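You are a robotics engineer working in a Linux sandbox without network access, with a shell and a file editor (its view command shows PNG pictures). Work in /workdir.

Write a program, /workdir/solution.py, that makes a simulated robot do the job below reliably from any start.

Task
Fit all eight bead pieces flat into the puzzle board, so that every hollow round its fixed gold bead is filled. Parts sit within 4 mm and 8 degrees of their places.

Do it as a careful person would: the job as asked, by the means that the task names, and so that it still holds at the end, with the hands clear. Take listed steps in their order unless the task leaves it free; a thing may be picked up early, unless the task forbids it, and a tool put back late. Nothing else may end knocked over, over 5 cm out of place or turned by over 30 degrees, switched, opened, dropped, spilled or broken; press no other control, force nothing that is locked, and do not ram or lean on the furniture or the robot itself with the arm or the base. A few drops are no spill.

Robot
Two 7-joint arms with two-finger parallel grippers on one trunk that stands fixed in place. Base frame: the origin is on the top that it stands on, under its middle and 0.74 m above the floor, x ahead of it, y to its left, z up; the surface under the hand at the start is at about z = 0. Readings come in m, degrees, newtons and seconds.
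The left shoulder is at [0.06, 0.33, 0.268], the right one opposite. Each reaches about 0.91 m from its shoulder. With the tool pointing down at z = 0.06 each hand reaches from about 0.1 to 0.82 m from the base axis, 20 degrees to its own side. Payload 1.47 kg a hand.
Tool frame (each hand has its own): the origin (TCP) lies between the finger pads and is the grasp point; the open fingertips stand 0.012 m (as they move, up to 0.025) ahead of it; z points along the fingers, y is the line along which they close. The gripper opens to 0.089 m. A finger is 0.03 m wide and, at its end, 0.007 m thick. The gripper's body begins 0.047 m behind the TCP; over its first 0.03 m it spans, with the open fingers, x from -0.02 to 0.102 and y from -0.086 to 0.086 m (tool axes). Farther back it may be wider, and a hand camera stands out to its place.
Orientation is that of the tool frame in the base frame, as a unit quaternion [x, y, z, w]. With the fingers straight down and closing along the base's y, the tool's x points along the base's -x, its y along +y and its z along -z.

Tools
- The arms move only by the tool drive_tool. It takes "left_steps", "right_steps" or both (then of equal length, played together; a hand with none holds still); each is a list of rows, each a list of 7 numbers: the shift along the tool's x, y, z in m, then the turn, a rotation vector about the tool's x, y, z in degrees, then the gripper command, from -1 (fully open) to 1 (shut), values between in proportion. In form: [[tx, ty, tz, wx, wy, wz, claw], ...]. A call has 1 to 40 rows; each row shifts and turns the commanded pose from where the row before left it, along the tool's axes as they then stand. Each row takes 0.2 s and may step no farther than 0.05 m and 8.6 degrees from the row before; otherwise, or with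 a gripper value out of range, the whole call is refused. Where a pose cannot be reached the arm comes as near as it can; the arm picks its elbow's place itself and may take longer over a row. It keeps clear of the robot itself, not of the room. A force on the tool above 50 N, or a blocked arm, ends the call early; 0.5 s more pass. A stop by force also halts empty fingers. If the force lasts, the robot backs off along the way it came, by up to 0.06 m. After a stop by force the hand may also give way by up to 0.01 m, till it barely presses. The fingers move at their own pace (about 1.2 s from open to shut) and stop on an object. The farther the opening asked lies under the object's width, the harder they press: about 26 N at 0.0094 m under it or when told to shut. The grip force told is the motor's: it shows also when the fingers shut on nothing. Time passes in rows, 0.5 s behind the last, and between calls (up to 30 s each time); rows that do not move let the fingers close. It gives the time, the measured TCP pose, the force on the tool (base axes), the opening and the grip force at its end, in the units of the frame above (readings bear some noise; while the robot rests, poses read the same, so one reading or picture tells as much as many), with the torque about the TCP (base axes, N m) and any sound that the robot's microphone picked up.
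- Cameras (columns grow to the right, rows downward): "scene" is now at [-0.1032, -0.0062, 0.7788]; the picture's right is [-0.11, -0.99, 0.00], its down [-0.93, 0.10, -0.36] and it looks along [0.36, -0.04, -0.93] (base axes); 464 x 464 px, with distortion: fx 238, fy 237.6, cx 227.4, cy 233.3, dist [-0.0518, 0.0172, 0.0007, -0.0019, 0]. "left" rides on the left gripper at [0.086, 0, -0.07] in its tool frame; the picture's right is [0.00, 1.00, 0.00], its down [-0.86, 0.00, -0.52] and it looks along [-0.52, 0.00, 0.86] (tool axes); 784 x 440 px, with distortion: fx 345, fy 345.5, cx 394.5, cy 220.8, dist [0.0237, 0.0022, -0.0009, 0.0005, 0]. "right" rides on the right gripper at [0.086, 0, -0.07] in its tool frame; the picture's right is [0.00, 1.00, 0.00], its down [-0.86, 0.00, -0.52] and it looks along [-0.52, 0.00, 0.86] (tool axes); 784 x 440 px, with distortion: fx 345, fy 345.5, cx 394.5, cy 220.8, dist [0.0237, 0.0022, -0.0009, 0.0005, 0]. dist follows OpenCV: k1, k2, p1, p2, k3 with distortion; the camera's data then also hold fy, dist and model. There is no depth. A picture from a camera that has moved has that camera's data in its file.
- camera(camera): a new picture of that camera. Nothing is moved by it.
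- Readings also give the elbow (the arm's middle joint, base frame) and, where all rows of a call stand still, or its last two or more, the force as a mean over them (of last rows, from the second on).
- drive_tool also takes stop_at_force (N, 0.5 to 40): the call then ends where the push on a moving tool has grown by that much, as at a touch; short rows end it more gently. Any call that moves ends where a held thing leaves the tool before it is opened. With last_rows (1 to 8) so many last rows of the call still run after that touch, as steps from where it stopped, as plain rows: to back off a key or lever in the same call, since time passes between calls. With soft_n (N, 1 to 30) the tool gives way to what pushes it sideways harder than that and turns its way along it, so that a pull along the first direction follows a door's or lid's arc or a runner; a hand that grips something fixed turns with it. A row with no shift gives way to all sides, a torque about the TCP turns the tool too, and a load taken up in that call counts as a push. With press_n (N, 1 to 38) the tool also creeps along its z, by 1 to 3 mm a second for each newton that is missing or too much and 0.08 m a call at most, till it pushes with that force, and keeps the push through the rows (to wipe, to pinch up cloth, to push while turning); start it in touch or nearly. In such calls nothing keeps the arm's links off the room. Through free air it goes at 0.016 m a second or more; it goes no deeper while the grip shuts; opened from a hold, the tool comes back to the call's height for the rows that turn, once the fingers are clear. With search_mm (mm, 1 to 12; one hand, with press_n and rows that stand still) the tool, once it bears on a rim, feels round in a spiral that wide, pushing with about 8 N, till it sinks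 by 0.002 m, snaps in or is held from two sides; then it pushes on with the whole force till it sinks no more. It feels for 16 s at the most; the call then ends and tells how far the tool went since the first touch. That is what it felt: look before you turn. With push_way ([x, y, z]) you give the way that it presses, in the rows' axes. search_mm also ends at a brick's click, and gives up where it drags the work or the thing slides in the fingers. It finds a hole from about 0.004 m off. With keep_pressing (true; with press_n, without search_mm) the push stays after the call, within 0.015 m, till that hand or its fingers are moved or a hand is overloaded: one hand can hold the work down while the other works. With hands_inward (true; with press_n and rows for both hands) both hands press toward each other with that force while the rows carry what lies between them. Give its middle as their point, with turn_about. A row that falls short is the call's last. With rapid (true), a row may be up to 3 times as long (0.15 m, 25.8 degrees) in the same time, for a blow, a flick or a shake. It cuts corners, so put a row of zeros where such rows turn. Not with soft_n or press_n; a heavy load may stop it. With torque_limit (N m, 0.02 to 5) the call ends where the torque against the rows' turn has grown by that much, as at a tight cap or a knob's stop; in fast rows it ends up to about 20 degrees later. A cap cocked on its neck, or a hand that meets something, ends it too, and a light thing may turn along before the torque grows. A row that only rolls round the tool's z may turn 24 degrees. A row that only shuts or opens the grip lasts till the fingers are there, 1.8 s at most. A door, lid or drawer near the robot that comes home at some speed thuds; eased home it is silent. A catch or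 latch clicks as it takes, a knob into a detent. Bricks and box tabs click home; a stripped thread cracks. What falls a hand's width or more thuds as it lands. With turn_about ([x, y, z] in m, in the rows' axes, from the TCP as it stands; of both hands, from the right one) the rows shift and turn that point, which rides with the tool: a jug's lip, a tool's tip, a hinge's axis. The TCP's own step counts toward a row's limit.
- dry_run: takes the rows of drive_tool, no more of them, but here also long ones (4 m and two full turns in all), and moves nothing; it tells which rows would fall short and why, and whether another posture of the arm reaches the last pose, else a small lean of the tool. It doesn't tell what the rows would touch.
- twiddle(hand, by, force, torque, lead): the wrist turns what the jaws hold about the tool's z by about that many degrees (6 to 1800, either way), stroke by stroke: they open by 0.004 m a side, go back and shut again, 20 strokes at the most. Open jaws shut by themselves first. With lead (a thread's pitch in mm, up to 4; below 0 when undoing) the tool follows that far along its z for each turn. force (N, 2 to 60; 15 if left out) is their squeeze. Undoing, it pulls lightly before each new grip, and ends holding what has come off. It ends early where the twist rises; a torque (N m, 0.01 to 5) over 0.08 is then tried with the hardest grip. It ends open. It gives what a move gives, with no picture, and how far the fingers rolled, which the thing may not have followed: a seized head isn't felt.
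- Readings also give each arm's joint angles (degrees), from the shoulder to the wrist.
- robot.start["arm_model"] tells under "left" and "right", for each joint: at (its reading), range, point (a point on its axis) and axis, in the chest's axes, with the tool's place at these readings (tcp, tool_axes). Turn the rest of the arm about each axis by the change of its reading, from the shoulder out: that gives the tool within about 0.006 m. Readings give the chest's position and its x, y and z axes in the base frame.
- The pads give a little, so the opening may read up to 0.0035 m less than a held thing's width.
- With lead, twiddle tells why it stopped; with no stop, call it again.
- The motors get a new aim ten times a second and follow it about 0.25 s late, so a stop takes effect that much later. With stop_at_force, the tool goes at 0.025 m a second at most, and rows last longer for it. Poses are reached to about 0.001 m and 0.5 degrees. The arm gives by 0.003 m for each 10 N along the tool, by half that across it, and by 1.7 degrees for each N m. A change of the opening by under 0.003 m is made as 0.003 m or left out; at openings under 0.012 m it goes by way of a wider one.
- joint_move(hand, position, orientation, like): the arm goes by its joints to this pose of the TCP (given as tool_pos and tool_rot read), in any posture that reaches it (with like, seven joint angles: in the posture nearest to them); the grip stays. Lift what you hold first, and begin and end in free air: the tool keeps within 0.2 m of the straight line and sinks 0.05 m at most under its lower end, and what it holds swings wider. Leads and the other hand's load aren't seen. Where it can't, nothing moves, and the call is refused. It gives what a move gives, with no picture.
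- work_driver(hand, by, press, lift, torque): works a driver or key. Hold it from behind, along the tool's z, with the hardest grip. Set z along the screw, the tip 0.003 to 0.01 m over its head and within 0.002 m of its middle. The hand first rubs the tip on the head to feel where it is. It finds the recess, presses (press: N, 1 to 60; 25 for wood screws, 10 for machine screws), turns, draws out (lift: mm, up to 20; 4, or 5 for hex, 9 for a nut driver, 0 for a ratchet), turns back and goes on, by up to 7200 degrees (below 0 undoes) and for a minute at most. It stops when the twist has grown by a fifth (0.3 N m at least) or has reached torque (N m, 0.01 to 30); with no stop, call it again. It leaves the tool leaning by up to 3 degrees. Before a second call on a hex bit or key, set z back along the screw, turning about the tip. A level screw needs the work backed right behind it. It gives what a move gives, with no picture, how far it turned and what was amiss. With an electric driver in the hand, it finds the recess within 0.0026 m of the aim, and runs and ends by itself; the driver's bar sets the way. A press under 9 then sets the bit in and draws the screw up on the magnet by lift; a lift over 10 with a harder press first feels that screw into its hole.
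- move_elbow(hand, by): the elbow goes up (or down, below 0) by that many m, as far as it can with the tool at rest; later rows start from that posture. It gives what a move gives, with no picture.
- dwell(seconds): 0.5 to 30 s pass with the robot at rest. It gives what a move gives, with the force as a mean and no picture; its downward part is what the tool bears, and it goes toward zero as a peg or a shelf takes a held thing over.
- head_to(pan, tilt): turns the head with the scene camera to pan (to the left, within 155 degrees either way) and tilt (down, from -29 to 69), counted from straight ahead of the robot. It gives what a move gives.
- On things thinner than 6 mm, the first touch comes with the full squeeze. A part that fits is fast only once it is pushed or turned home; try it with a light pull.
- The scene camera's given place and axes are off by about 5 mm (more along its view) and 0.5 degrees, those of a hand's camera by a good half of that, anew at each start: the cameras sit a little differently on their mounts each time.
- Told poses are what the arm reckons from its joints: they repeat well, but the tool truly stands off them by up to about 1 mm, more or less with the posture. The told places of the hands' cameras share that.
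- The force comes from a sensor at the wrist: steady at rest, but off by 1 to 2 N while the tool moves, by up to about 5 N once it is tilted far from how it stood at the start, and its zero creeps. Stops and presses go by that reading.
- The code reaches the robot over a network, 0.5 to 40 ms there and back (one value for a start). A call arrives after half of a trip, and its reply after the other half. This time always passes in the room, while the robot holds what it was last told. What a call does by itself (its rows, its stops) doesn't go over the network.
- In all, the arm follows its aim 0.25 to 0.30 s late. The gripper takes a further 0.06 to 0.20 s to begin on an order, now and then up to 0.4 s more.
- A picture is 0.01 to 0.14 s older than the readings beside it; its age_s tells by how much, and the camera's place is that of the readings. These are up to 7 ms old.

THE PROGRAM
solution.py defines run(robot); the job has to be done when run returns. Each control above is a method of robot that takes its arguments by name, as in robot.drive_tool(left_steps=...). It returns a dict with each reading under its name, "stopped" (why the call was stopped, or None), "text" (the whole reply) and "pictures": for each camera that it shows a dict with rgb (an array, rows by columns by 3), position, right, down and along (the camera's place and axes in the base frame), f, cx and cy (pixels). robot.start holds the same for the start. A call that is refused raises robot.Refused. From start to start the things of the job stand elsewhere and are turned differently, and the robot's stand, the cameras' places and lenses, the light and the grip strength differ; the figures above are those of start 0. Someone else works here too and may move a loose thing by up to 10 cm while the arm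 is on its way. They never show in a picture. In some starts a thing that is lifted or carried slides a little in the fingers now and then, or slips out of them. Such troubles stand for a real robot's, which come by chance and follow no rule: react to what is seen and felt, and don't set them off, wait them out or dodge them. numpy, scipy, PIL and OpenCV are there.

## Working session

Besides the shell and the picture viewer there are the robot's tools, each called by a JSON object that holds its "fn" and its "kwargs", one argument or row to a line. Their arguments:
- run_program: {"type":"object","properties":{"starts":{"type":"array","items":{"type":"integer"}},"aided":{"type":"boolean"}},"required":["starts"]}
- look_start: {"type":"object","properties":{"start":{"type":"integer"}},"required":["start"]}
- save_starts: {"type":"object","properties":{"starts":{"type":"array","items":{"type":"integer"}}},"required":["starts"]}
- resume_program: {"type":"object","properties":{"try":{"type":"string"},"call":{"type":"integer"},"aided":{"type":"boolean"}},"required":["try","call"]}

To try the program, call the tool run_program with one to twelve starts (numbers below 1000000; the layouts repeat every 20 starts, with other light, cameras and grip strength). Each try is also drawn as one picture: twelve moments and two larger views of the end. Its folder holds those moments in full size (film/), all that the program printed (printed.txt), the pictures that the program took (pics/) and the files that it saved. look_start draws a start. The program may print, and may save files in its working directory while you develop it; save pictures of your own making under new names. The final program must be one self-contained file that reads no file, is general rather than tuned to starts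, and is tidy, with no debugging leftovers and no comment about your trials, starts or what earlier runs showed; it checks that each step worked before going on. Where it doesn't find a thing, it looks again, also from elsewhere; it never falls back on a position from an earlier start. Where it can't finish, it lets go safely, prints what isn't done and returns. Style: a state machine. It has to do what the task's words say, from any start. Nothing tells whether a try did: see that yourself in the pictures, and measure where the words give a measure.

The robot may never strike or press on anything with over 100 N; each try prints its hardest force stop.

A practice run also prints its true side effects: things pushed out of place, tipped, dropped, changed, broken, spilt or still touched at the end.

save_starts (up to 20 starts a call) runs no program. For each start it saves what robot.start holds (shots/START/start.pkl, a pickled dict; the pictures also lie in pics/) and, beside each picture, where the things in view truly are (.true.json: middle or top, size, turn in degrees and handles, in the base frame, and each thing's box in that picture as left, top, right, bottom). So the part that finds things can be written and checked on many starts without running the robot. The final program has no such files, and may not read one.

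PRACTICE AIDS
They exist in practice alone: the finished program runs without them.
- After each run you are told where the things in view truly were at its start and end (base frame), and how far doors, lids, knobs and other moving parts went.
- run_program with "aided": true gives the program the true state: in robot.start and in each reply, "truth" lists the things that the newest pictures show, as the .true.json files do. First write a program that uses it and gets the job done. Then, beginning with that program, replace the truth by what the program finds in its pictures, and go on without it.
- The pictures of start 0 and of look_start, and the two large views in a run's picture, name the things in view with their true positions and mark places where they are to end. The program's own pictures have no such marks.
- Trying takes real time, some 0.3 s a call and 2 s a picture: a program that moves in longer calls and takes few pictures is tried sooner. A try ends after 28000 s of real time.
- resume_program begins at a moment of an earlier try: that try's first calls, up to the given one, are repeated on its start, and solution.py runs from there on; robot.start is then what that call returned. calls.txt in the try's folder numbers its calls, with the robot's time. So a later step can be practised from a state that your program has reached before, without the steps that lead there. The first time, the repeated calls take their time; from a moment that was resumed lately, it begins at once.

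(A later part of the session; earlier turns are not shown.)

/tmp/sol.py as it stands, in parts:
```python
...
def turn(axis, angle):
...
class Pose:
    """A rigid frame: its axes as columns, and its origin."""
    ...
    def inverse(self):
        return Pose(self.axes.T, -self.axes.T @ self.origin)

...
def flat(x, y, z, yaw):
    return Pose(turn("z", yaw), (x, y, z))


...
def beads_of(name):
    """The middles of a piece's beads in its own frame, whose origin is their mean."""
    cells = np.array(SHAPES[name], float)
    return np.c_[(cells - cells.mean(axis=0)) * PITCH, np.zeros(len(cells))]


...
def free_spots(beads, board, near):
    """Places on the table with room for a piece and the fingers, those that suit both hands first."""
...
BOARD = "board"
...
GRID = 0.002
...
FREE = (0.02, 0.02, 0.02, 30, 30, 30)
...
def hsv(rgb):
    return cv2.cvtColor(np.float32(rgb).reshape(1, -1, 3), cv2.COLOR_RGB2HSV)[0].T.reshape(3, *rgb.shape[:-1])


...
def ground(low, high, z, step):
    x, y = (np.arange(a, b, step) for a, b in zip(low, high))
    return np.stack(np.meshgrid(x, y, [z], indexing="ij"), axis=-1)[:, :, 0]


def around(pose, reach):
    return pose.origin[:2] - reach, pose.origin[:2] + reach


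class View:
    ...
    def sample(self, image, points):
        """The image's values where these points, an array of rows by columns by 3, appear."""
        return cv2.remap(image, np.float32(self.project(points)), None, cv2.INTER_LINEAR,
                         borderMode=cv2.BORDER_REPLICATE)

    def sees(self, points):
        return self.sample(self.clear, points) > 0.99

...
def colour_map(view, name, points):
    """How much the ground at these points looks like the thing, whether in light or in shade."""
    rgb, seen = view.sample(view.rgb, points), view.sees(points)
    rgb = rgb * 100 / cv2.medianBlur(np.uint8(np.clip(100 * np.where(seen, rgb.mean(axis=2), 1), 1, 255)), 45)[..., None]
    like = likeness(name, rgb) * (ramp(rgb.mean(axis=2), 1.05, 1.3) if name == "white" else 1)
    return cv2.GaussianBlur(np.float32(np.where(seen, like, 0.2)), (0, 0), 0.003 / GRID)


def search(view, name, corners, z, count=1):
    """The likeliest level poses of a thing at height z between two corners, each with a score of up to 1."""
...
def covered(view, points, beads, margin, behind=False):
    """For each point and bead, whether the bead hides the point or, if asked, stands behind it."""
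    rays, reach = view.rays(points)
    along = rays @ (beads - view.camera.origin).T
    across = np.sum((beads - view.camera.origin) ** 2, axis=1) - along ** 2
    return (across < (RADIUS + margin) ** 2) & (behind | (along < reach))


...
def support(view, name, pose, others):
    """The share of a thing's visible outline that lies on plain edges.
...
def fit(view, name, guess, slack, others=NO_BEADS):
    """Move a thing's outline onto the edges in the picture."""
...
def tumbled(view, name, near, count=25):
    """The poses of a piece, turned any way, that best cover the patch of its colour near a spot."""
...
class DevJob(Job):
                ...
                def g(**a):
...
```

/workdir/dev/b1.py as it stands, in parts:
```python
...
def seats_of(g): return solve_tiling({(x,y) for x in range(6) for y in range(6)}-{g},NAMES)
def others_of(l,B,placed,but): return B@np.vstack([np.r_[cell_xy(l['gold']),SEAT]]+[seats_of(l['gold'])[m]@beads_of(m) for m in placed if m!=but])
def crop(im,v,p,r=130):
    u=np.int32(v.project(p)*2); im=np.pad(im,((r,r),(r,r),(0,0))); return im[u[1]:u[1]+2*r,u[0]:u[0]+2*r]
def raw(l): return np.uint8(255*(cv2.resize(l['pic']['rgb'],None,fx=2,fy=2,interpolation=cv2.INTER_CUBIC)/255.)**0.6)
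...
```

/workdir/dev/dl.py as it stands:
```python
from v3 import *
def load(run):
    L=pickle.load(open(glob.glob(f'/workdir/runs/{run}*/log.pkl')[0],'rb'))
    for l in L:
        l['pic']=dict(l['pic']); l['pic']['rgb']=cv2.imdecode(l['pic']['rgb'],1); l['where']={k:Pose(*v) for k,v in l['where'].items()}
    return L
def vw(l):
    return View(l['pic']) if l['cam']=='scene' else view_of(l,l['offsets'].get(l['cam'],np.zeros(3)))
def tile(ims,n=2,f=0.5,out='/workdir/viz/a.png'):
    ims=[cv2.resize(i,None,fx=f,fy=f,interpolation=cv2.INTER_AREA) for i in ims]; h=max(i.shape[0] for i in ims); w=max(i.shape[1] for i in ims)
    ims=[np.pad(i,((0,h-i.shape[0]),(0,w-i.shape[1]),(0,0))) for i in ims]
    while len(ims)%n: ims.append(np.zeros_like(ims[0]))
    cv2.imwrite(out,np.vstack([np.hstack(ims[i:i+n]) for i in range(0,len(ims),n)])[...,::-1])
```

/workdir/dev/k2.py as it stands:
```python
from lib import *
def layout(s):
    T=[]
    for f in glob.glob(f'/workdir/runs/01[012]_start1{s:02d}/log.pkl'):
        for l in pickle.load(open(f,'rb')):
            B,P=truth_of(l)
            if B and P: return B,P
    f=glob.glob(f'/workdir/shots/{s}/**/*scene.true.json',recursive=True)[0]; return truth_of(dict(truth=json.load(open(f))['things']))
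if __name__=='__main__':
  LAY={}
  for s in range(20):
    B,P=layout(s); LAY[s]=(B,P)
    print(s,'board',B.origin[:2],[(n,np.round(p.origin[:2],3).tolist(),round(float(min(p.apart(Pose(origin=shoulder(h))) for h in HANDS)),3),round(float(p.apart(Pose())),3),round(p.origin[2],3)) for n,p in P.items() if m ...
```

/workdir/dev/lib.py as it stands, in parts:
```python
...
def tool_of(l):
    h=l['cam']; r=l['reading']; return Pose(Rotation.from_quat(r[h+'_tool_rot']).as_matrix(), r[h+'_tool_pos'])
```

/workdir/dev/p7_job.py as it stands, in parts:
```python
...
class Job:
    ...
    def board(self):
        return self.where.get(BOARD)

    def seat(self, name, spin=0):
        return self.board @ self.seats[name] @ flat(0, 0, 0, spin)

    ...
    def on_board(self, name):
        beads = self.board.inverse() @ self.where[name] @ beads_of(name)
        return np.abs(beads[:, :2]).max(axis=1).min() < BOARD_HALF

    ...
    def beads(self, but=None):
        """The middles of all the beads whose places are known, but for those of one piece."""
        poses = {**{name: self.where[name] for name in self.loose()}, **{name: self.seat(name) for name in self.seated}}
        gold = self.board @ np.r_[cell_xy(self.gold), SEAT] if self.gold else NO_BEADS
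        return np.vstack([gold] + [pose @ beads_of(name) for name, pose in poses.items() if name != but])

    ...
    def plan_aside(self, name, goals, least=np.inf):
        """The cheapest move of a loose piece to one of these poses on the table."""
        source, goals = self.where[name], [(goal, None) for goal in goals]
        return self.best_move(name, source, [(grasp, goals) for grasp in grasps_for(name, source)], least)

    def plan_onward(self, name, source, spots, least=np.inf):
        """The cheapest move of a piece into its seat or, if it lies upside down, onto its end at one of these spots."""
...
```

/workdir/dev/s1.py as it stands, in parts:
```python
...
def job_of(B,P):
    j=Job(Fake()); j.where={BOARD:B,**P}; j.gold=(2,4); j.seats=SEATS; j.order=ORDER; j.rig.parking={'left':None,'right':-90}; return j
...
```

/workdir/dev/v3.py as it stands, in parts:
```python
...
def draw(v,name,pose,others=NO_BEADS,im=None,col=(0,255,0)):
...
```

{"fn": "run_program", "kwargs": {
  "starts": [400,401,402,404,406,409],
  "aided": true
}}

```text
start 400: the program ran to its end; ended at 445 s after 308 calls; force stops 0; side effects: none; picture: runs/020_start400/film.png
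truly, at the start (base frame, m): puzzle board middle [0.135, -0.174, 0.015], turned -157.0 degrees; bead puzzle piece middle [0.245, -0.416, 0.01], turned -2.0 degrees; bead puzzle piece middle [0.386, 0.332, 0.01], turned 166.0 degrees; bead puzzle piece middle [0.323, -0.132, 0.01], turned -47.0 degrees; bead puzzle piece middle [0.197, 0.021, 0.01], turned 33.0 degrees; bead puzzle piece middle [0.409, 0.012, 0.01], turned -97.0 degrees; bead puzzle piece middle [0.349, -0.267, 0.01], turned 5.0 degrees; bead puzzle piece middle [0.171, -0.355, 0.01], turned -84.0 degrees; bead puzzle piece middle [0.195, 0.261, 0.01], turned -148.0 degrees; stock jar middle [0.648, -0.5, 0.055], turned 130.0 degrees; stock box middle [0.645, 0.436, 0.075], turned -92.0 degrees; stock box middle [0.645, 0.44, 0.025], turned -85.0 degrees; stock jar middle [0.66, -0.6, 0.055], turned 90.0 degrees
truly, at the end (base frame, m): puzzle board middle [0.135, -0.175, 0.015], turned -157.0 degrees; bead puzzle piece middle [0.176, -0.191, 0.02], turned -157.0 degrees; bead puzzle piece middle [0.123, -0.224, 0.02], turned -157.0 degrees; bead puzzle piece middle [0.168, -0.172, 0.02], turned -157.0 degrees; bead puzzle piece middle [0.111, -0.196, 0.02], turned -157.0 degrees; bead puzzle piece middle [0.122, -0.17, 0.02], turned 23.0 degrees; bead puzzle piece middle [0.157, -0.121, 0.02], turned -65.0 degrees; bead puzzle piece middle [0.129, -0.133, 0.02], turned -157.0 degrees; bead puzzle piece middle [0.081, -0.153, 0.02], turned 22.0 degrees
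FAULTS {'purple': 'drop', 'blue': 'slide', 'pink': 'misplace', 'green': 'slide', 'black': 'dropboard'}
    0s #0 SURVEY missing []
    5s #1 CALIBRATE l board p-90 (90,) [ 1.2 -0.4 -0.1]
   17s #4 INSPECT l board p-90 (90,) (0.1359 -0.1749 0.0000 y23.0 t0.0) seated 0  
   20s #5 CALIBRATE r black p-30 w40 f0.0 RELOC(0.3400 0.0600 0.0100 y-0.0 t0.0) [0.3 1.5 0.5]
   42s #8 APPROACH r black p-30 w40 f0.0 RELOC(0.2600 -0.0400 0.0100 y-90.0 t0.0) pi ca SET_DOWN
   FAULT dropboard black (0.0763 -0.1716 0.0799 y-157.2 t0.2 FLIP) # 15
   80s #12 APPROACH l black p-90 w40 f0.0  pi ca RECOVER (0.0979 -0.1903 0.0224 y26.5 t9.5)
  105s #16 INSPECT l board p-90 (120,) (0.1354 -0.1749 0.0000 y23.1 t0.0) seated 0 [('black', '(0.0970 -0.1910 0.0203 y24.9 t1.2)')] 
  110s #17 APPROACH l black p-90 w40 f0.0  pi ca in ch ok
   FAULT slide blue -1 -16 # 25
  143s #23 APPROACH l blue p-90 w61 f0.5  pi ca in ch ok
   FAULT drop purple (0.3051 -0.2484 0.0794 y-3.2 t0.4 FLIP) # 32
  170s #29 APPROACH l purple p-90 w34 f1.0  pi ca RECOVER (0.3354 -0.3030 0.0099 y-134.2 t0.0)
  197s #33 APPROACH l purple p-90 w41 f0.5  pi ca in ch ok
  221s #39 APPROACH r pink p-90 w40 f11.4 RELOC(0.3600 -0.0400 0.0100 y-0.0 t0.0) pi ca SET_DOWN
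   FAULT misplace pink [-5. -2.  0.] -14 h 11.1 # 47
  254s #43 APPROACH l pink p-90 w40 f0.5  pi ca in ch ok
  283s #48 APPROACH r red p-90 w61 f5.7 RELOC(0.3400 -0.0400 0.0100 y-0.0 t0.0) pi ca SET_DOWN
  320s #53 APPROACH l red p-60 w61 f0.5  pi ca in ch ok
  352s #59 APPROACH l orange p-60 w20 f0.0  pi ca in ch ok
   FAULT slide green 4 -11 # 67
  380s #65 APPROACH l green p-60 w40 f0.5  pi ca in ch ok
  408s #71 APPROACH l white p-60 w61 f1.0  pi ca in ch ok
  435s #77 INSPECT l board p-60 (90,) (0.1358 -0.1756 0.0000 y23.1 t0.0) seated 8  
Done: all eight pieces are seated in the board.
  439s #78 FINISH end 445s ext 0.508

start 401: the program ran to its end; ended at 262 s after 204 calls; force stops 0; side effects: none; picture: runs/020_start401/film.png
truly, at the start (base frame, m): puzzle board middle [0.226, -0.022, 0.015], turned -125.0 degrees; bead puzzle piece middle [0.393, 0.132, 0.01], turned 26.0 degrees; bead puzzle piece middle [0.378, -0.2, 0.01], turned -21.0 degrees; bead puzzle piece middle [0.441, 0.336, 0.01], turned -100.0 degrees; bead puzzle piece middle [0.477, -0.008, 0.01], turned 74.0 degrees; bead puzzle piece middle [0.259, -0.19, 0.01], turned -2.0 degrees; bead puzzle piece middle [0.219, 0.173, 0.01], turned -73.0 degrees; bead puzzle piece middle [0.311, 0.259, 0.01], turned -159.0 degrees; bead puzzle piece middle [0.542, -0.205, 0.01], turned -176.0 degrees
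truly, at the end (base frame, m): puzzle board middle [0.226, -0.022, 0.015], turned -125.0 degrees; bead puzzle piece middle [0.269, -0.014, 0.02], turned -125.0 degrees; bead puzzle piece middle [0.242, -0.071, 0.02], turned -125.0 degrees; bead puzzle piece middle [0.252, -0.002, 0.02], turned -125.0 degrees; bead puzzle piece middle [0.217, -0.054, 0.02], turned -125.0 degrees; bead puzzle piece middle [0.212, -0.025, 0.02], turned 55.0 degrees; bead puzzle piece middle [0.216, 0.036, 0.02], turned -125.0 degrees; bead puzzle piece middle [0.199, 0.011, 0.02], turned 55.0 degrees; bead puzzle piece middle [0.168, -0.031, 0.02], turned -126.0 degrees
FAULTS {'red': 'misplace', 'pink': 'slide', 'orange': 'dropboard', 'white': 'slide', 'green': 'slide'}
    0s #0 SURVEY missing []
    5s #1 CALIBRATE l board p-90 (0,) [-6.  -0.1  0.9]
   16s #4 INSPECT l board p-90 (0,) (0.2259 -0.0210 0.0000 y54.5 t0.0) seated 0  
   18s #5 CALIBRATE r black p-90 w40 f0.0  [-2.3  2.2 -3.8]
   34s #8 APPROACH r black p-90 w40 f0.0  pi ca in ch ok
   61s #14 APPROACH l blue p-90 w61 f0.5  pi ca in ch ok
   90s #20 APPROACH r purple p-90 w41 f0.5  pi ca in ch ok
   FAULT slide pink -2 -18 # 28
  122s #26 APPROACH r pink p-90 w40 f0.5  pi ca in ch ok
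   FAULT misplace red [-7. -8.  0.] -3 h 16.7 # 36
  148s #32 APPROACH r red p-90 w61 f0.5  pi ca in ch ok
   FAULT dropboard orange (0.2539 -0.0636 0.0816 y-114.1 t0.2 FLIP) # 40
  178s #37 APPROACH r orange p-90 w20 f0.0  pi ca RECOVER (0.2426 -0.0767 0.0204 y-125.8 t0.4)
  200s #41 INSPECT r board p-90 (0,) (0.2267 -0.0214 0.0000 y54.4 t0.0) seated 6  
   FAULT slide green -5 -5 # 44
  203s #42 APPROACH r green p-90 w41 f0.5  pi ca in ch ok
   FAULT slide white 3 -9 # 50
  231s #48 APPROACH r white p-90 w49 f1.0  pi ca in ch ok
  255s #54 INSPECT r board p-90 (-30,) (0.2271 -0.0213 0.0000 y54.3 t0.0) seated 8  
Done: all eight pieces are seated in the board.
  259s #55 FINISH end 262s ext 0.511

start 402: the program ran to its end; ended at 366 s after 274 calls; force stops 0; side effects: none; picture: runs/020_start402/film.png
truly, at the start (base frame, m): puzzle board middle [0.192, -0.127, 0.015], turned 63.0 degrees; bead puzzle piece middle [0.234, 0.166, 0.01], turned -167.0 degrees; bead puzzle piece middle [0.525, 0.159, 0.01], turned 157.0 degrees; bead puzzle piece middle [0.173, -0.293, 0.01], turned -122.0 degrees; bead puzzle piece middle [0.352, 0.307, 0.01], turned 165.0 degrees; bead puzzle piece middle [0.341, 0.051, 0.01], turned 159.0 degrees; bead puzzle piece middle [0.429, -0.013, 0.01], turned 82.0 degrees; bead puzzle piece middle [0.573, -0.17, 0.01], turned -158.0 degrees; bead puzzle piece middle [0.393, 0.183, 0.01], turned -78.0 degrees; stock box middle [0.695, 0.536, 0.075], turned -92.0 degrees; stock box middle [0.695, 0.54, 0.025], turned -85.0 degrees
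truly, at the end (base frame, m): 
FAULTS {'orange': 'dropboard', 'green': 'slide', 'blue': 'slide', 'black': 'slide', 'white': 'drop'}
    0s #0 SURVEY missing []
    5s #1 CALIBRATE l board p-90 (0,) [-2.9 -0.9 -2.3]
   18s #4 INSPECT l board p-90 (0,) (0.1921 -0.1266 0.0000 y62.6 t0.0) seated 0  
   FAULT slide black -3 -10 # 7
   20s #5 APPROACH l black p-90 w40 f0.0  pi ca in ch ok
   47s #12 APPROACH l blue p-60 w66 f6.6 RELOC(0.3400 -0.0400 0.0100 y90.0 t0.0) pi ca SET_DOWN
   FAULT slide blue -5 8 # 18
   86s #16 APPROACH l blue p-60 w40 f0.5  pi ca in ch ok
  108s #22 APPROACH l purple p-60 w41 f0.5  pi ca in ch ok
  133s #28 CALIBRATE r pink p-90 w40 f0.5  [-2.2  0.6 -3.3]
  149s #31 APPROACH r pink p-90 w40 f0.5  pi ca in ch ok
  174s #37 APPROACH l red p-90 w61 f0.5  pi ca in ch ok
   FAULT dropboard orange (0.1883 -0.0682 0.0812 y70.6 t0.3 FLIP) # 46
  204s #43 APPROACH l orange p-90 w20 f0.0  pi ca RECOVER (0.2385 -0.0489 0.0103 y-49.7 t1.4 FLIP)
  227s #47 INSPECT l board p-90 (30,) (0.1913 -0.1263 0.0000 y62.6 t0.0) seated 5  
   FAULT slide green -6 -16 # 50
  237s #48 APPROACH l green p-90 w40 f0.5  pi ca in RECOVER None SET_DOWN
  274s #53 INSPECT l board p-90 (-60,) (0.1918 -0.1267 0.0000 y62.6 t0.0) seated 5  
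  277s #54 APPROACH l green p-90 w40 f0.5  pi ca in ch ok
   FAULT drop white (0.2901 -0.0370 0.0793 y110.9 t0.0 FLIP) # 63
  303s #60 APPROACH l white p-90 w49 f1.0  pi ca RECOVER (0.2865 -0.0194 0.0101 y66.6 t0.0)
  327s #64 INSPECT l board p-90 (60,) (0.1913 -0.1261 0.0000 y62.7 t0.0) seated 6  
  330s #65 APPROACH l white p-90 w49 f1.0  pi ca in ch ok
Not done: these pieces are not seen seated in the board: orange
  358s #71 FINISH end 366s ext 0.571

start 404: the program ran to its end; ended at 482 s after 378 calls; force stops 0; side effects: none; picture: runs/020_start404/film.png
truly, at the start (base frame, m): puzzle board middle [0.537, 0.049, 0.015], turned 109.0 degrees; bead puzzle piece middle [0.315, 0.02, 0.01], turned 28.0 degrees; bead puzzle piece middle [0.464, -0.174, 0.01], turned 77.0 degrees; bead puzzle piece middle [0.32, 0.235, 0.01], turned -174.0 degrees; bead puzzle piece middle [0.371, -0.195, 0.01], turned -151.0 degrees; bead puzzle piece middle [0.259, -0.096, 0.01], turned 38.0 degrees; bead puzzle piece middle [0.59, 0.269, 0.01], turned 109.0 degrees; bead puzzle piece middle [0.315, 0.14, 0.01], turned 9.0 degrees; bead puzzle piece middle [0.558, -0.236, 0.01], turned -20.0 degrees
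truly, at the end (base frame, m): puzzle board middle [0.534, 0.045, 0.015], turned 110.0 degrees; bead puzzle piece middle [0.515, 0.005, 0.02], turned 110.0 degrees; bead puzzle piece middle [0.484, 0.061, 0.02], turned 110.0 degrees; bead puzzle piece middle [0.535, 0.012, 0.02], turned 111.0 degrees; bead puzzle piece middle [0.513, 0.071, 0.02], turned 110.0 degrees; bead puzzle piece middle [0.539, 0.059, 0.02], turned 21.0 degrees; bead puzzle piece middle [0.586, 0.021, 0.02], turned 110.0 degrees; bead puzzle piece middle [0.576, 0.05, 0.02], turned 110.0 degrees; bead puzzle piece middle [0.558, 0.098, 0.02], turned 19.0 degrees
0.0209 y20.1 t4.0)')] 
   61s #13 APPROACH r black p-90 w40 f0.0  pi ca in ch ok
   84s #19 APPROACH r blue p-90 w61 f0.5  pi ca in ch ok
   FAULT dropboard purple (0.6065 0.0515 0.0806 y-161.1 t0.5 FLIP) # 28
  108s #25 APPROACH l purple p-90 w41 f0.5  pi ca RECOVER (0.6044 0.0474 0.0270 y99.7 t31.3)
  132s #29 INSPECT l board p-90 (-30,) (0.5365 0.0495 0.0000 y18.2 t0.0) seated 2 [('purple', '(0.6053 0.0480 0.0272 y98.4 t31.6)')] 
  137s #30 APPROACH l purple p-90 w40 f2.4  pi ca in ch ok
  165s #36 APPROACH l pink p-90 w40 f0.5  pi ca in ch ok
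  191s #42 APPROACH l red p-90 w61 f0.5  pi ca in ch ok
   FAULT dropboard orange (0.4608 -0.0041 0.0808 y102.3 t0.1 FLIP) # 51
  215s #48 APPROACH l orange p-90 w20 f0.0  pi ca RECOVER (0.4108 0.0296 0.0099 y-135.0 t0.0 FLIP)
  236s #52 INSPECT l board p-90 (30,) (0.5366 0.0493 0.0000 y18.3 t0.0) seated 5  
  239s #53 APPROACH l orange p-90 w20 f13.2 RELOC(0.3916 0.0292 0.0254 y85.3 t72.0) pi ca SET_DOWN
  269s #57 APPROACH l orange p-90 w20 f0.0  pi ca in ch ok
   FAULT dropboard green (0.5315 0.0758 0.0810 y26.2 t0.4 FLIP) # 66
  288s #63 APPROACH l green p-90 w41 f0.5  pi ca RECOVER (0.5223 0.0614 0.0271 y125.9 t29.8)
  310s #67 INSPECT l board p-90 (-60,) (0.5361 0.0495 0.0000 y18.2 t0.0) seated 6 [('green', '(0.5220 0.0615 0.0283 y125.2 t30.0)')] 
  315s #68 APPROACH r green p-90 w40 f0.5 RELOC(0.3800 0.0000 0.0100 y-0.0 t0.0) pi
  335s #70 INSPECT r board p-90 (-30,) (0.5372 0.0480 0.0000 y18.7 t0.0) seated 6 [('green', '(0.5233 0.0599 0.0292 y126.4 t30.8)')] 
    STOPPED drive_tool stopped in row 1 (right hand): the held thing left the tool; the commanded pose is now the measured one 0.0884 0.0
  340s #71 APPROACH r green p-90 w40 f0.5 RELOC(0.3800 0.0000 0.0100 y-0.0 t0.0) pi
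  361s #73 APPROACH r green p-90 w40 f0.5 RELOC(0.3800 0.0000 0.0100 y-0.0 t0.0) (0.5185 0.0565 0.0267 y128.3 t28.4)
  368s #74 APPROACH r green p-90 w20 f7.6 RELOC(0.3800 0.0000 0.0100 y90.0 t0.0) pi ca SET_DOWN
  399s #78 APPROACH r green p-90 w40 f0.5  pi ca in ch ok
   FAULT dropboard white (0.4718 0.0550 0.0793 y157.6 t0.1 FLIP) # 88
  420s #85 APPROACH r white p-90 w49 f1.0  pi ca RECOVER (0.4053 -0.0058 0.0100 y-2.6 t0.0)
  444s #89 INSPECT r board p-90 (30,) (0.5345 0.0447 0.0000 y20.2 t0.0) seated 7  
  448s #90 APPROACH r white p-90 w49 f1.0  pi ca in ch ok
  474s #96 INSPECT r board p-90 (-60,) (0.5340 0.0436 0.0000 y20.2 t0.0) seated 8  
Done: all eight pieces are seated in the board.
  478s #97 FINISH end 482s ext 0.509

start 406: the program ran to its end; ended at 497 s after 326 calls; force stops 0; side effects: none; picture: runs/020_start406/film.png
truly, at the start (base frame, m): puzzle board middle [0.468, 0.096, 0.015], turned -149.0 degrees; bead puzzle piece middle [0.188, -0.168, 0.01], turned 159.0 degrees; bead puzzle piece middle [0.164, 0.157, 0.01], turned 117.0 degrees; bead puzzle piece middle [0.287, -0.129, 0.01], turned 157.0 degrees; bead puzzle piece middle [0.307, 0.053, 0.01], turned 80.0 degrees; bead puzzle piece middle [0.269, 0.147, 0.01], turned 57.0 degrees; bead puzzle piece middle [0.404, -0.175, 0.01], turned -55.0 degrees; bead puzzle piece middle [0.491, -0.053, 0.01], turned -25.0 degrees; bead puzzle piece middle [0.195, 0.011, 0.01], turned 84.0 degrees; stock box middle [0.695, 0.586, 0.075], turned -92.0 degrees; stock box middle [0.695, 0.59, 0.025], turned -85.0 degrees; stock jar middle [0.698, -0.35, 0.055], turned 130.0 degrees
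truly, at the end (base frame, m): puzzle board middle [0.468, 0.096, 0.015], turned -149.0 degrees; bead puzzle piece middle [0.51, 0.086, 0.02], turned -149.0 degrees; bead puzzle piece middle [0.384, -0.015, 0.01], turned -174.0 degrees; bead puzzle piece middle [0.5, 0.103, 0.02], turned -149.0 degrees; bead puzzle piece middle [0.446, 0.072, 0.02], turned -148.0 degrees; bead puzzle piece middle [0.454, 0.1, 0.02], turned 121.0 degrees; bead puzzle piece middle [0.482, 0.153, 0.02], turned -149.0 degrees; bead puzzle piece middle [0.456, 0.137, 0.02], turned -149.0 degrees; bead puzzle piece middle [0.411, 0.11, 0.02], turned 121.0 degrees
 t0.0 FLIP) (0.4438 0.0680 0.0254 y13.9 t87.8 FLIP)
  239s #48 APPROACH r orange p-90 w20 f10.8 RELOC(0.4200 -0.0800 0.0100 y90.0 t0.0 FLIP) (0.4361 0.0753 0.0272 y31.2 t28.2 FLIP)
  247s #49 APPROACH r orange p-90 w61 f4.1 RELOC(0.3600 0.0000 0.0100 y-0.0 t0.0 FLIP) (0.4443 0.0669 0.0257 y8.5 t88.8 FLIP)
  256s #50 APPROACH r orange p-90 w20 f10.8 RELOC(0.4200 -0.0800 0.0100 y90.0 t0.0 FLIP) (0.4445 0.0657 0.0213 y30.9 t0.8 FLIP)
  265s #51 APPROACH r orange p-90 w20 f0.0 RELOC(0.3600 0.0000 0.0100 y-0.0 t0.0 FLIP) (0.4442 0.0673 0.0260 y83.3 t88.4 FLIP)
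  271s #52 APPROACH r orange p-90 w20 f10.8 RELOC(0.4200 -0.0800 0.0100 y90.0 t0.0 FLIP) (0.4441 0.0659 0.0217 y28.4 t3.6 FLIP)
  280s #53 APPROACH r orange p-90 w20 f0.0 RELOC(0.3600 0.0000 0.0100 y-0.0 t0.0 FLIP) (0.4444 0.0673 0.0261 y81.0 t88.2 FLIP)
  287s #54 APPROACH r orange p-90 w20 f10.8 RELOC(0.4200 -0.0800 0.0100 y90.0 t0.0 FLIP) (0.4447 0.0649 0.0217 y29.6 t2.4 FLIP)
  296s #55 APPROACH r orange p-90 w20 f0.0 RELOC(0.3600 0.0000 0.0100 y-0.0 t0.0 FLIP) (0.4444 0.0674 0.0262 y87.9 t88.3 FLIP)
  303s #56 APPROACH r orange p-90 w20 f10.8 RELOC(0.4200 -0.0800 0.0100 y90.0 t0.0 FLIP) (0.4441 0.0660 0.0220 y28.8 t3.2 FLIP)
  311s #57 APPROACH r orange p-90 w20 f0.0 RELOC(0.3600 0.0000 0.0100 y-0.0 t0.0 FLIP) (0.4443 0.0674 0.0262 y84.0 t88.1 FLIP)
  319s #58 APPROACH r orange p-90 w20 f10.8 RELOC(0.4200 -0.0800 0.0100 y90.0 t0.0 FLIP) (0.4444 0.0654 0.0211 y29.4 t3.3 FLIP)
  329s #59 APPROACH r orange p-90 w20 f0.0 RELOC(0.3600 0.0000 0.0100 y-0.0 t0.0 FLIP) (0.4444 0.0674 0.0261 y85.1 t88.3 FLIP)
  337s #60 APPROACH r orange p-90 w20 f10.8 RELOC(0.4200 -0.0800 0.0100 y90.0 t0.0 FLIP) (0.4440 0.0657 0.0209 y29.2 t2.3 FLIP)
  346s #61 APPROACH r orange p-90 w20 f0.0 RELOC(0.3600 0.0000 0.0100 y-0.0 t0.0 FLIP) (0.4445 0.0675 0.0264 y89.6 t88.2 FLIP)
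  353s #62 APPROACH r orange p-90 w20 f10.8 RELOC(0.4200 -0.0800 0.0100 y90.0 t0.0 FLIP) pi ca SET_DOWN
  389s #66 APPROACH r orange p-90 w20 f13.7 RELOC(0.3499 -0.0217 0.0279 y-175.3 t72.0) pi ca SET_DOWN
  421s #70 APPROACH r green p-90 w40 f0.5  pi ca in ch ok
   FAULT drop white (0.3224 0.1411 0.0796 y-175.3 t0.1 FLIP) # 80
  447s #77 APPROACH r white p-90 w49 f1.0  pi ca RECOVER (0.3460 0.1725 0.0101 y5.2 t0.0)
  469s #81 INSPECT r board p-90 (-30,) (0.4687 0.0958 0.0000 y31.1 t0.0) seated 6  
  472s #82 APPROACH r white p-90 w49 f1.0  pi ca in ch ok
Not done: these pieces are not seen seated in the board: orange
  494s #88 FINISH end 497s ext 0.509

start 409: the program ran to its end; ended at 328 s after 265 calls; force stops 0; side effects: none; picture: runs/020_start409/film.png
truly, at the start (base frame, m): puzzle board middle [0.246, 0.006, 0.015], turned -16.0 degrees; bead puzzle piece middle [0.395, -0.171, 0.01], turned -172.0 degrees; bead puzzle piece middle [0.258, 0.203, 0.01], turned 77.0 degrees; bead puzzle piece middle [0.178, -0.155, 0.01], turned 171.0 degrees; bead puzzle piece middle [0.408, -0.059, 0.01], turned 156.0 degrees; bead puzzle piece middle [0.436, 0.162, 0.01], turned -50.0 degrees; bead puzzle piece middle [0.497, 0.067, 0.01], turned -81.0 degrees; bead puzzle piece middle [0.31, -0.156, 0.01], turned -48.0 degrees; bead puzzle piece middle [0.322, 0.302, 0.01], turned -49.0 degrees; stock box middle [0.695, 0.536, 0.075], turned -92.0 degrees; stock box middle [0.695, 0.54, 0.025], turned -85.0 degrees
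truly, at the end (base frame, m): puzzle board middle [0.247, 0.006, 0.015], turned -17.0 degrees; bead puzzle piece middle [0.227, 0.044, 0.02], turned -17.0 degrees; bead puzzle piece middle [0.288, 0.035, 0.02], turned -17.0 degrees; bead puzzle piece middle [0.221, 0.025, 0.02], turned -17.0 degrees; bead puzzle piece middle [0.28, 0.006, 0.02], turned -17.0 degrees; bead puzzle piece middle [0.255, -0.007, 0.02], turned -17.0 degrees; bead puzzle piece middle [0.196, -0.022, 0.02], turned -18.0 degrees; bead puzzle piece middle [0.225, -0.031, 0.02], turned -17.0 degrees; bead puzzle piece middle [0.275, -0.046, 0.02], turned 164.0 degrees
FAULTS {'red': 'dropboard', 'black': 'dropboard', 'pink': 'dropboard', 'purple': 'slide', 'orange': 'misplace'}
    0s #0 SURVEY missing []
    6s #1 CALIBRATE l board p-90 (0,) [ 0.8 -3.5 -9.2]
   19s #4 INSPECT l board p-90 (0,) (0.2470 0.0059 0.0000 y73.4 t0.0) seated 0  
   FAULT dropboard black (0.2721 -0.0439 0.0807 y72.1 t0.2 FLIP) # 8
   21s #5 APPROACH l black p-90 w40 f0.0  pi ca RECOVER (0.2551 -0.0401 0.0220 y72.5 t8.3)
   46s #9 INSPECT l board p-90 (-30,) (0.2470 0.0058 0.0000 y73.3 t0.0) seated 0 [('black', '(0.2552 -0.0396 0.0213 y160.8 t6.8)')] 
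   50s #10 APPROACH l black p-90 w41 f0.0  pi ca in ch ok
   74s #16 APPROACH l blue p-90 w61 f0.5  pi ca in ch ok
   FAULT slide purple 3 -10 # 24
  101s #22 APPROACH l purple p-90 w41 f0.5  pi ca in ch ok
   FAULT dropboard pink (0.2291 -0.0763 0.0801 y157.6 t0.0 FLIP) # 31
  124s #28 APPROACH l pink p-90 w40 f0.5  pi ca RECOVER (0.1544 -0.1337 0.0112 y148.1 t0.6)
  147s #32 INSPECT l board p-90 (30,) (0.2474 0.0058 0.0000 y73.1 t0.0) seated 3  
  151s #33 APPROACH l pink p-90 w40 f0.5  pi ca in ch ok
   FAULT dropboard red (0.2541 -0.0096 0.0776 y-139.1 t0.2 FLIP) # 42
  174s #39 APPROACH l red p-90 w61 f0.5  pi ca RECOVER (0.2684 -0.0030 0.0207 y-15.8 t1.2)
  199s #43 INSPECT l board p-90 (-60,) (0.2475 0.0057 0.0000 y73.1 t0.0) seated 4 [('red', '(0.2692 -0.0033 0.0204 y-16.4 t1.2)')] 
  204s #44 APPROACH l red p-90 w20 f0.0  pi ca in ch ok
  228s #50 CALIBRATE r orange p-90 w20 f0.0  [2.4 2.2 1.3]
   FAULT misplace orange [ 1. -8.  0.] -4 h 8.1 # 57
  243s #53 APPROACH r orange p-90 w20 f0.0  pi ca in ch ok
  269s #58 APPROACH r green p-90 w41 f0.5  pi ca in ch ok
  296s #64 APPROACH r white p-90 w49 f1.0  pi ca in ch ok
  321s #70 INSPECT r board p-90 (0,) (0.2477 0.0059 0.0000 y73.0 t0.0) seated 8  
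Done: all eight pieces are seated in the board.
  325s #71 FINISH end 328s ext 0.508
```

```bash
cd /workdir/dev; grep -v "^truly" ../runs/020_start406/printed.txt | head -24 | cut -c1-220; python - <<'E'
from b1 import *
L=load('020_start406'); ims=[]
for k in (48,49,50,51):
    l=L[k]; v=vw(l); P=L[k+1]['where']['orange']; B=l['where'][BOARD]; o=others_of(l,B,l['seated'],None)
    ims+=[crop(raw(l),v,P.origin,150),crop(draw(v,'orange',P,o),v,P.origin,150)]; print(k,P.tilt,support(v,'orange',P,o),[support(v,'orange',fit(v,'orange',L[j]['where']['orange'],FREE,o).pose,o) for j in(50,51)])
tile(ims,4,1.0)
E
```

```text
FAULTS {'white': 'drop', 'orange': 'dropboard', 'blue': 'drop', 'pink': 'dropboard', 'black': 'dropboard'}
    0s #0 SURVEY missing []
    8s #1 CALIBRATE l board p-90 (0,) [ 4.7 -0.2 -4.5]
   19s #4 INSPECT l board p-90 (0,) (0.4684 0.0953 0.0000 y31.4 t0.0) seated 0  
   FAULT dropboard black (0.4018 0.0934 0.0796 y-152.8 t0.3 FLIP) # 8
   21s #5 APPROACH l black p-90 w41 f0.0  pi ca RECOVER (0.4129 0.1087 0.0221 y122.5 t11.0)
   45s #9 INSPECT l board p-90 (-30,) (0.4677 0.0956 0.0000 y31.3 t0.0) seated 1  
   FAULT drop blue (0.3444 -0.1009 0.0770 y166.2 t0.2 FLIP) # 13
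   50s #10 APPROACH l blue p-90 w61 f0.5  pi ca RECOVER (0.3318 -0.1622 0.0100 y128.1 t0.0)
   70s #14 APPROACH l blue p-90 w61 f0.5  pi ca in ch ok
   94s #21 APPROACH l purple p-90 w41 f0.5  pi ca in ch ok
   FAULT dropboard pink (0.4377 0.1219 0.0803 y37.0 t0.2 FLIP) # 30
  120s #27 APPROACH l pink p-90 w40 f0.5  pi ca RECOVER (0.4555 0.1370 0.0205 y30.1 t1.3)
  143s #31 INSPECT l board p-90 (30,) (0.4687 0.0949 0.0000 y31.4 t0.0) seated 4  
  149s #32 APPROACH l red p-90 w61 f0.5  pi ca in ch ok
  175s #38 CALIBRATE r orange p-90 w20 f0.0  [ 0.1  1.3 -1.4]
   FAULT dropboard orange (0.4483 0.0807 0.0805 y-161.3 t0.3 FLIP) # 44
  192s #41 APPROACH r orange p-90 w20 f0.0  pi ca RECOVER (0.4447 0.0669 0.0260 y81.2 t88.2 FLIP)
  216s #45 INSPECT r board p-90 (0,) (0.4687 0.0961 0.0000 y31.2 t0.0) seated 5 [('orange', '(0.4438 0.0672 0.0261 y84.9 t88.4 FLIP)')] 
  221s #46 APPROACH r orange p-90 w20 f10.8 RELOC(0.4200 -0.0800 0.0100 y90.0 t0.0 FLIP) (0.4436 0.0670 0.0245 y30.8 t36.7 FLIP)
  232s #47 APPROACH r orange p-90 w20 f5.7 RELOC(0.5200 -0.0400 0.0100 y-90.0 t0.0 FLIP) (0.4438 0.0680 0.0254 y13.9 t87.8 FLIP)
  239s #48 APPROACH r orange p-90 w20 f10.8 RELOC(0.4200 -0.0800 0.0100 y90.0 t0.0 FLIP) (0.4361 0.0753 0.0272 y31.2 t28.2 FLIP)
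  247s #49 APPROACH r orange p-90 w61 f4.1 RELOC(0.3600 0.0000 0.0100 y-0.0 t0.0 FLIP) (0.4443 0.0669 0.0257 y8.5 t88.8 FLIP)
  256s #50 APPROACH r orange p-90 w20 f10.8 RELOC(0.4200 -0.0800 0.0100 y90.0 t0.0 FLIP) (0.4445 0.0657 0.0213 y30.9 t0.8 FLIP)
48 28.208236898502683 0.41250328164609407 [np.float64(0.840104052871911), np.float64(0.724999087267203)]
49 88.80396204520284 0.9393894675530023 [np.float64(0.9369269194645802), np.float64(0.824894953419349)]
50 0.7733765836355754 0.7841967274578747 [np.float64(0.8570918162380283), np.float64(0.783340789332607)]
51 88.37482140927519 0.9800181525707153 [np.float64(0.9649591398311993), np.float64(0.0)]
```

View /workdir/viz/a.png

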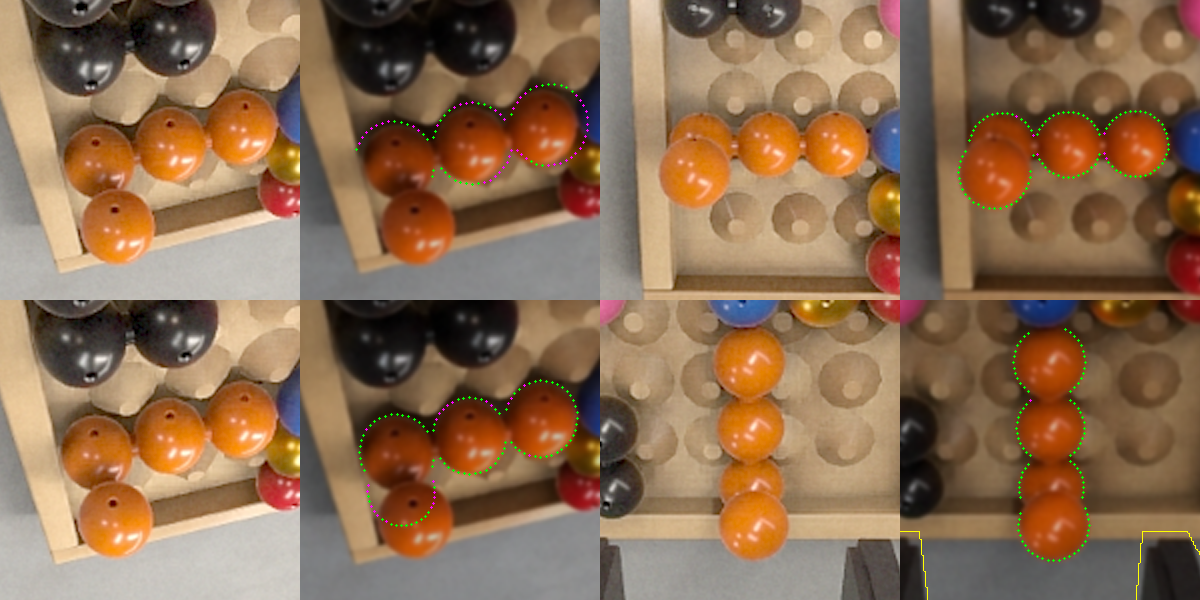

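```bash
cd /workdir/dev; python - <<'E'
from b1 import *
L=load('020_start406'); ims=[]
for k in (48,50):
    l=L[k]; v=vw(l); P=L[50]['where']['orange']; B=l['where'][BOARD]; o=others_of(l,B,l['seated'],None)
    points = ground(*around(P, 0.05), 0.025, GRID); m=colour_map(v,'orange',points); print((m[::2,::2]>0.45).sum()); ims.append(np.uint8(np.dstack([m]*3)*255))
    print([(round(s,2),np.round(g.origin,3)) for z in (0.015, 0.025, 0.035) for s,g in search(v,'orange',around(P,.13),z,2)])
    print([(round(g.tilt),round(float(fit(v,'orange',g,FREE,o).support),2)) for g in tumbled(v,'orange',P)])
tile(ims,2,6)
from s1 import *
L=load('020_start402'); l=L[48]; j=job_of(l['where'][BOARD],l['where']); j.gold=l['gold']; j.seats=seats_of(l['gold']); j.seated=set(l['seated']); n='orange'
src=j.where[n]; print(src.origin,src.tilt,j.on_board(n),j.board.inverse()@src@beads_of(n))
sp=free_spots(j.beads(but=n),j.board,src); print([s.origin for s in sp]); spots=[s@flat(0,0,0,y) for s in sp for y in(0,90,180,270)]
print(cdist((j.seat(n) @ beads_of(n))[:, :2], j.beads(but=n)[:, :2]).min())
print([bool(j.plan_onward(n,s@Pose(turn('x',180)),spots)) for s in spots]); print([bool(j.plan_aside(n,[s@Pose(turn('x',180))])) for s in spots])
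E
```

```text
216
[(np.float64(0.73), array([0.446, 0.063, 0.015])), (np.float64(0.6), array([0.47 , 0.021, 0.015])), (np.float64(0.79), array([0.44 , 0.073, 0.025])), (np.float64(0.39), array([0.452, 0.021, 0.025])), (np.float64(0.74), array([0.432, 0.085, 0.035])), (np.float64(0.34), array([0.452, 0.039, 0.035]))]
[(79, 0.51), (69, 0.52), (89, 0.51), (88, 0.67), (77, 0.6), (77, 0.52), (74, 0.66), (35, 0.72), (56, 0.65), (71, 0.5), (68, 0.49), (88, 0.6), (40, 0.58), (83, 0.53), (68, 0.53), (81, 0.52), (63, 0.52), (68, 0.47), (86, 0.65), (55, 0.49), (72, 0.51), (70, 0.49), (54, 0.72), (66, 0.5), (89, 0.65)]
216
[(np.float64(0.73), array([0.448, 0.063, 0.015])), (np.float64(0.62), array([0.478, 0.021, 0.015])), (np.float64(0.78), array([0.44 , 0.073, 0.025])), (np.float64(0.4), array([0.452, 0.021, 0.025])), (np.float64(0.71), array([0.43 , 0.085, 0.035])), (np.float64(0.38), array([0.45 , 0.039, 0.035]))]
[(79, 0.53), (88, 0.47), (69, 0.5), (89, 0.48), (63, 0.55), (77, 0.62), (77, 0.61), (89, 0.64), (71, 0.5), (77, 0.47), (75, 0.41), (74, 0.64), (68, 0.47), (73, 0.56), (83, 0.51), (86, 0.65), (88, 0.64), (53, 0.54), (68, 0.35), (35, 0.58), (55, 0.53), (76, 0.48), (70, 0.54), (68, 0.62), (56, 0.57)]
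[ 0.2385 -0.0489  0.0103] 1.3630743524345066 False [[ 0.0854 -0.032   0.0103]
 [ 0.0932 -0.013   0.0102]
 [ 0.101   0.0059  0.0101]
 [ 0.082   0.0137  0.0106]]
[array([ 0.38, -0.02,  0.01]), array([ 0.28, -0.02,  0.01]), array([ 0.36, -0.12,  0.01]), array([0.44, 0.06, 0.01]), array([ 0.46, -0.08,  0.01])]
0.020499999999999994
[True, True, True, True, False, False, True, False, False, False, False, True, False, True, False, True, True, True, False, True]
[False, False, False, False, False, False, False, False, False, False, False, False, False, False, False, False, False, False, False, False]
```

View /workdir/viz/a.png

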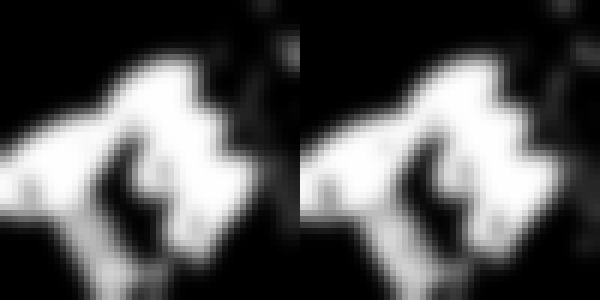

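```bash
cd /workdir/dev; python - <<'E'
from b1 import *
S=[];W=[]
for f in sorted(glob.glob('/workdir/runs/01[2456]_start*')):
    L=load(f.split('/')[-1]); s=[];w=[]
    for l in L:
        if l['cam']=='scene' or not l['gold']: continue
        if l['name']=='orange' and l['tag'] in('PICK','INSERT','CHECK') or l['tag']=='INSPECT' and 'orange' in l['seated']:
            v=vw(l); B=l['where'][BOARD]
            P=l['where']['orange'] if l['tag']=='PICK' else tool_of(l)@Pose(*l['move'][:2]).inverse() if l['tag']=='INSERT' else B@seats_of(l['gold'])['orange']
            pts=(P@beads_of('orange'))[:,None]+ground((-0.005,-0.005),(0.0051,0.0051),0,0.002).reshape(-1,3)@v.camera.axes.T
            ok=v.sees(pts); s.append(np.percentile(hsv(v.sample(v.rgb,pts))[1][ok],[25,50]))
            if l['tag']=='CHECK':
                g=ground(*around(B,0.07),0.015,0.002); h=hsv(v.sample(v.rgb,g)); m=v.sees(g)&(h[0]>12)&(h[0]<31)&~covered(v,g,P@beads_of('orange'),0.004).any(-1); w.append(np.percentile(h[1][m],90))
    if s: print(f[-3:],np.round(np.min(s,0),2),np.round(np.max(w),2) if w else '',end=' | ')
L=load('020_start404'); ims=[]
for k in range(68,76):
    l=L[k]; v=vw(l); P=L[k+1]['where'].get('green',P); B=l['where'][BOARD]; o=others_of(l,B,l['seated'],None); ims.append(crop(draw(v,'green',P,o),v,P.origin,190)); print(k,l['tag'],l['reading']['time_s'],[(t['centre'],t['yaw'],t['tilt']) for t in l['truth'] if np.linalg.norm(np.array(t['centre'])-P.origin)<0.014],P.origin,P.tilt)
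tile(ims,4,1.0)
E
grep -nE " 3[1-6][0-9]\.[0-9] s" ../runs/020_start404/calls.txt | cut -d: -f2 | tr '\n' ';'
```

```text
100 [0.79 0.93] 0.65 | 102 [0.89 0.94] 0.6 | 103 [0.83 0.93] 0.55 | 105 [0.88 0.93] 0.64 | 107 [0.84 0.93] 0.57 | 110 [0.84 0.91] 0.63 | 111 [0.86 0.94] 0.66 | 112 [0.86 0.94] 0.64 | 113 [0.86 0.94] 0.62 | 114 [0.78 0.89] 0.62 | 200 [0.88 0.94] 0.66 | 202 [0.86 0.9 ] 0.64 | 210 [0.84 0.92] 0.59 | 212 [0.89 0.94] 0.62 | 213 [0.84 0.94] 0.64 | 214 [0.81 0.93] 0.62 | 201 [0.83 0.92] 0.62 | 204 [0.81 0.88] 0.6 | 206 [0.85 0.93] 0.61 | 209 [0.86 0.93] 0.57 | 215 [0.84 0.89] 0.58 | 216 [0.83 0.91] 0.59 | 217 [0.85 0.91] 0.6 | 219 [0.8  0.91] 0.57 | 303 [0.87 0.93] 0.62 | 305 [0.83 0.93] 0.59 | 307 [0.86 0.94] 0.63 | 308 [0.88 0.93]  | 311 [0.85 0.92]  | 318 [0.84 0.92]  | 68 APPROACH 324.7 [([0.528, 0.061, 0.03], 122.0, 30)] [0.5221 0.0601 0.027 ] 28.902735304475666
69 PICK 327.4 [([0.528, 0.061, 0.03], 122.0, 30)] [0.522  0.0607 0.027 ] 28.58900044883234
70 INSPECT 340.2 [([0.528, 0.061, 0.03], 122.0, 30)] [0.5233 0.0599 0.0292] 30.7831087435374
71 APPROACH 347.1 [([0.528, 0.061, 0.03], 122.0, 30)] [0.5228 0.0607 0.0279] 29.90399480795886
72 PICK 351.0 [([0.528, 0.061, 0.03], 122.0, 30)] [0.5237 0.0605 0.0281] 29.9640918794441
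73 APPROACH 367.6 [([0.524, 0.057, 0.03], 124.0, 31)] [0.5185 0.0565 0.0267] 28.37158248330494
74 APPROACH 376.7 [([0.524, 0.057, 0.03], 124.0, 31)] [0.519  0.0576 0.0287] 39.51614517505239
75 PICK 379.8 [([0.524, 0.057, 0.03], 124.0, 31)] [0.519  0.0576 0.0287] 39.51614517505239
254 310.3 s drive_tool;255 310.3 s camera;256 314.1 s joint_move;257 315.4 s drive_tool;258 315.4 s camera;259 320.2 s drive_tool;260 322.5 s joint_move;261 324.7 s joint_move;262 324.7 s camera;263 326.5 s dry_run;264 327.4 s drive_tool;265 327.4 s camera;266 328.2 s drive_tool;267 328.9 s drive_tool;268 333.5 s drive_tool;269 334.2 s drive_tool;270 334.9 s drive_tool;271 336.0 s drive_tool;272 338.6 s joint_move;273 340.2 s drive_tool;274 340.2 s camera;275 344.7 s drive_tool;276 347.1 s joint_move;277 347.1 s camera;278 350.1 s dry_run;279 351.0 s drive_tool;280 351.0 s camera;281 351.8 s drive_tool;282 352.5 s drive_tool;283 356.4 s drive_tool;284 358.6 s drive_tool;285 359.9 s drive_tool;286 360.6 s drive_tool;287 363.4 s drive_tool;288 367.6 s joint_move;289 367.6 s camera;
```

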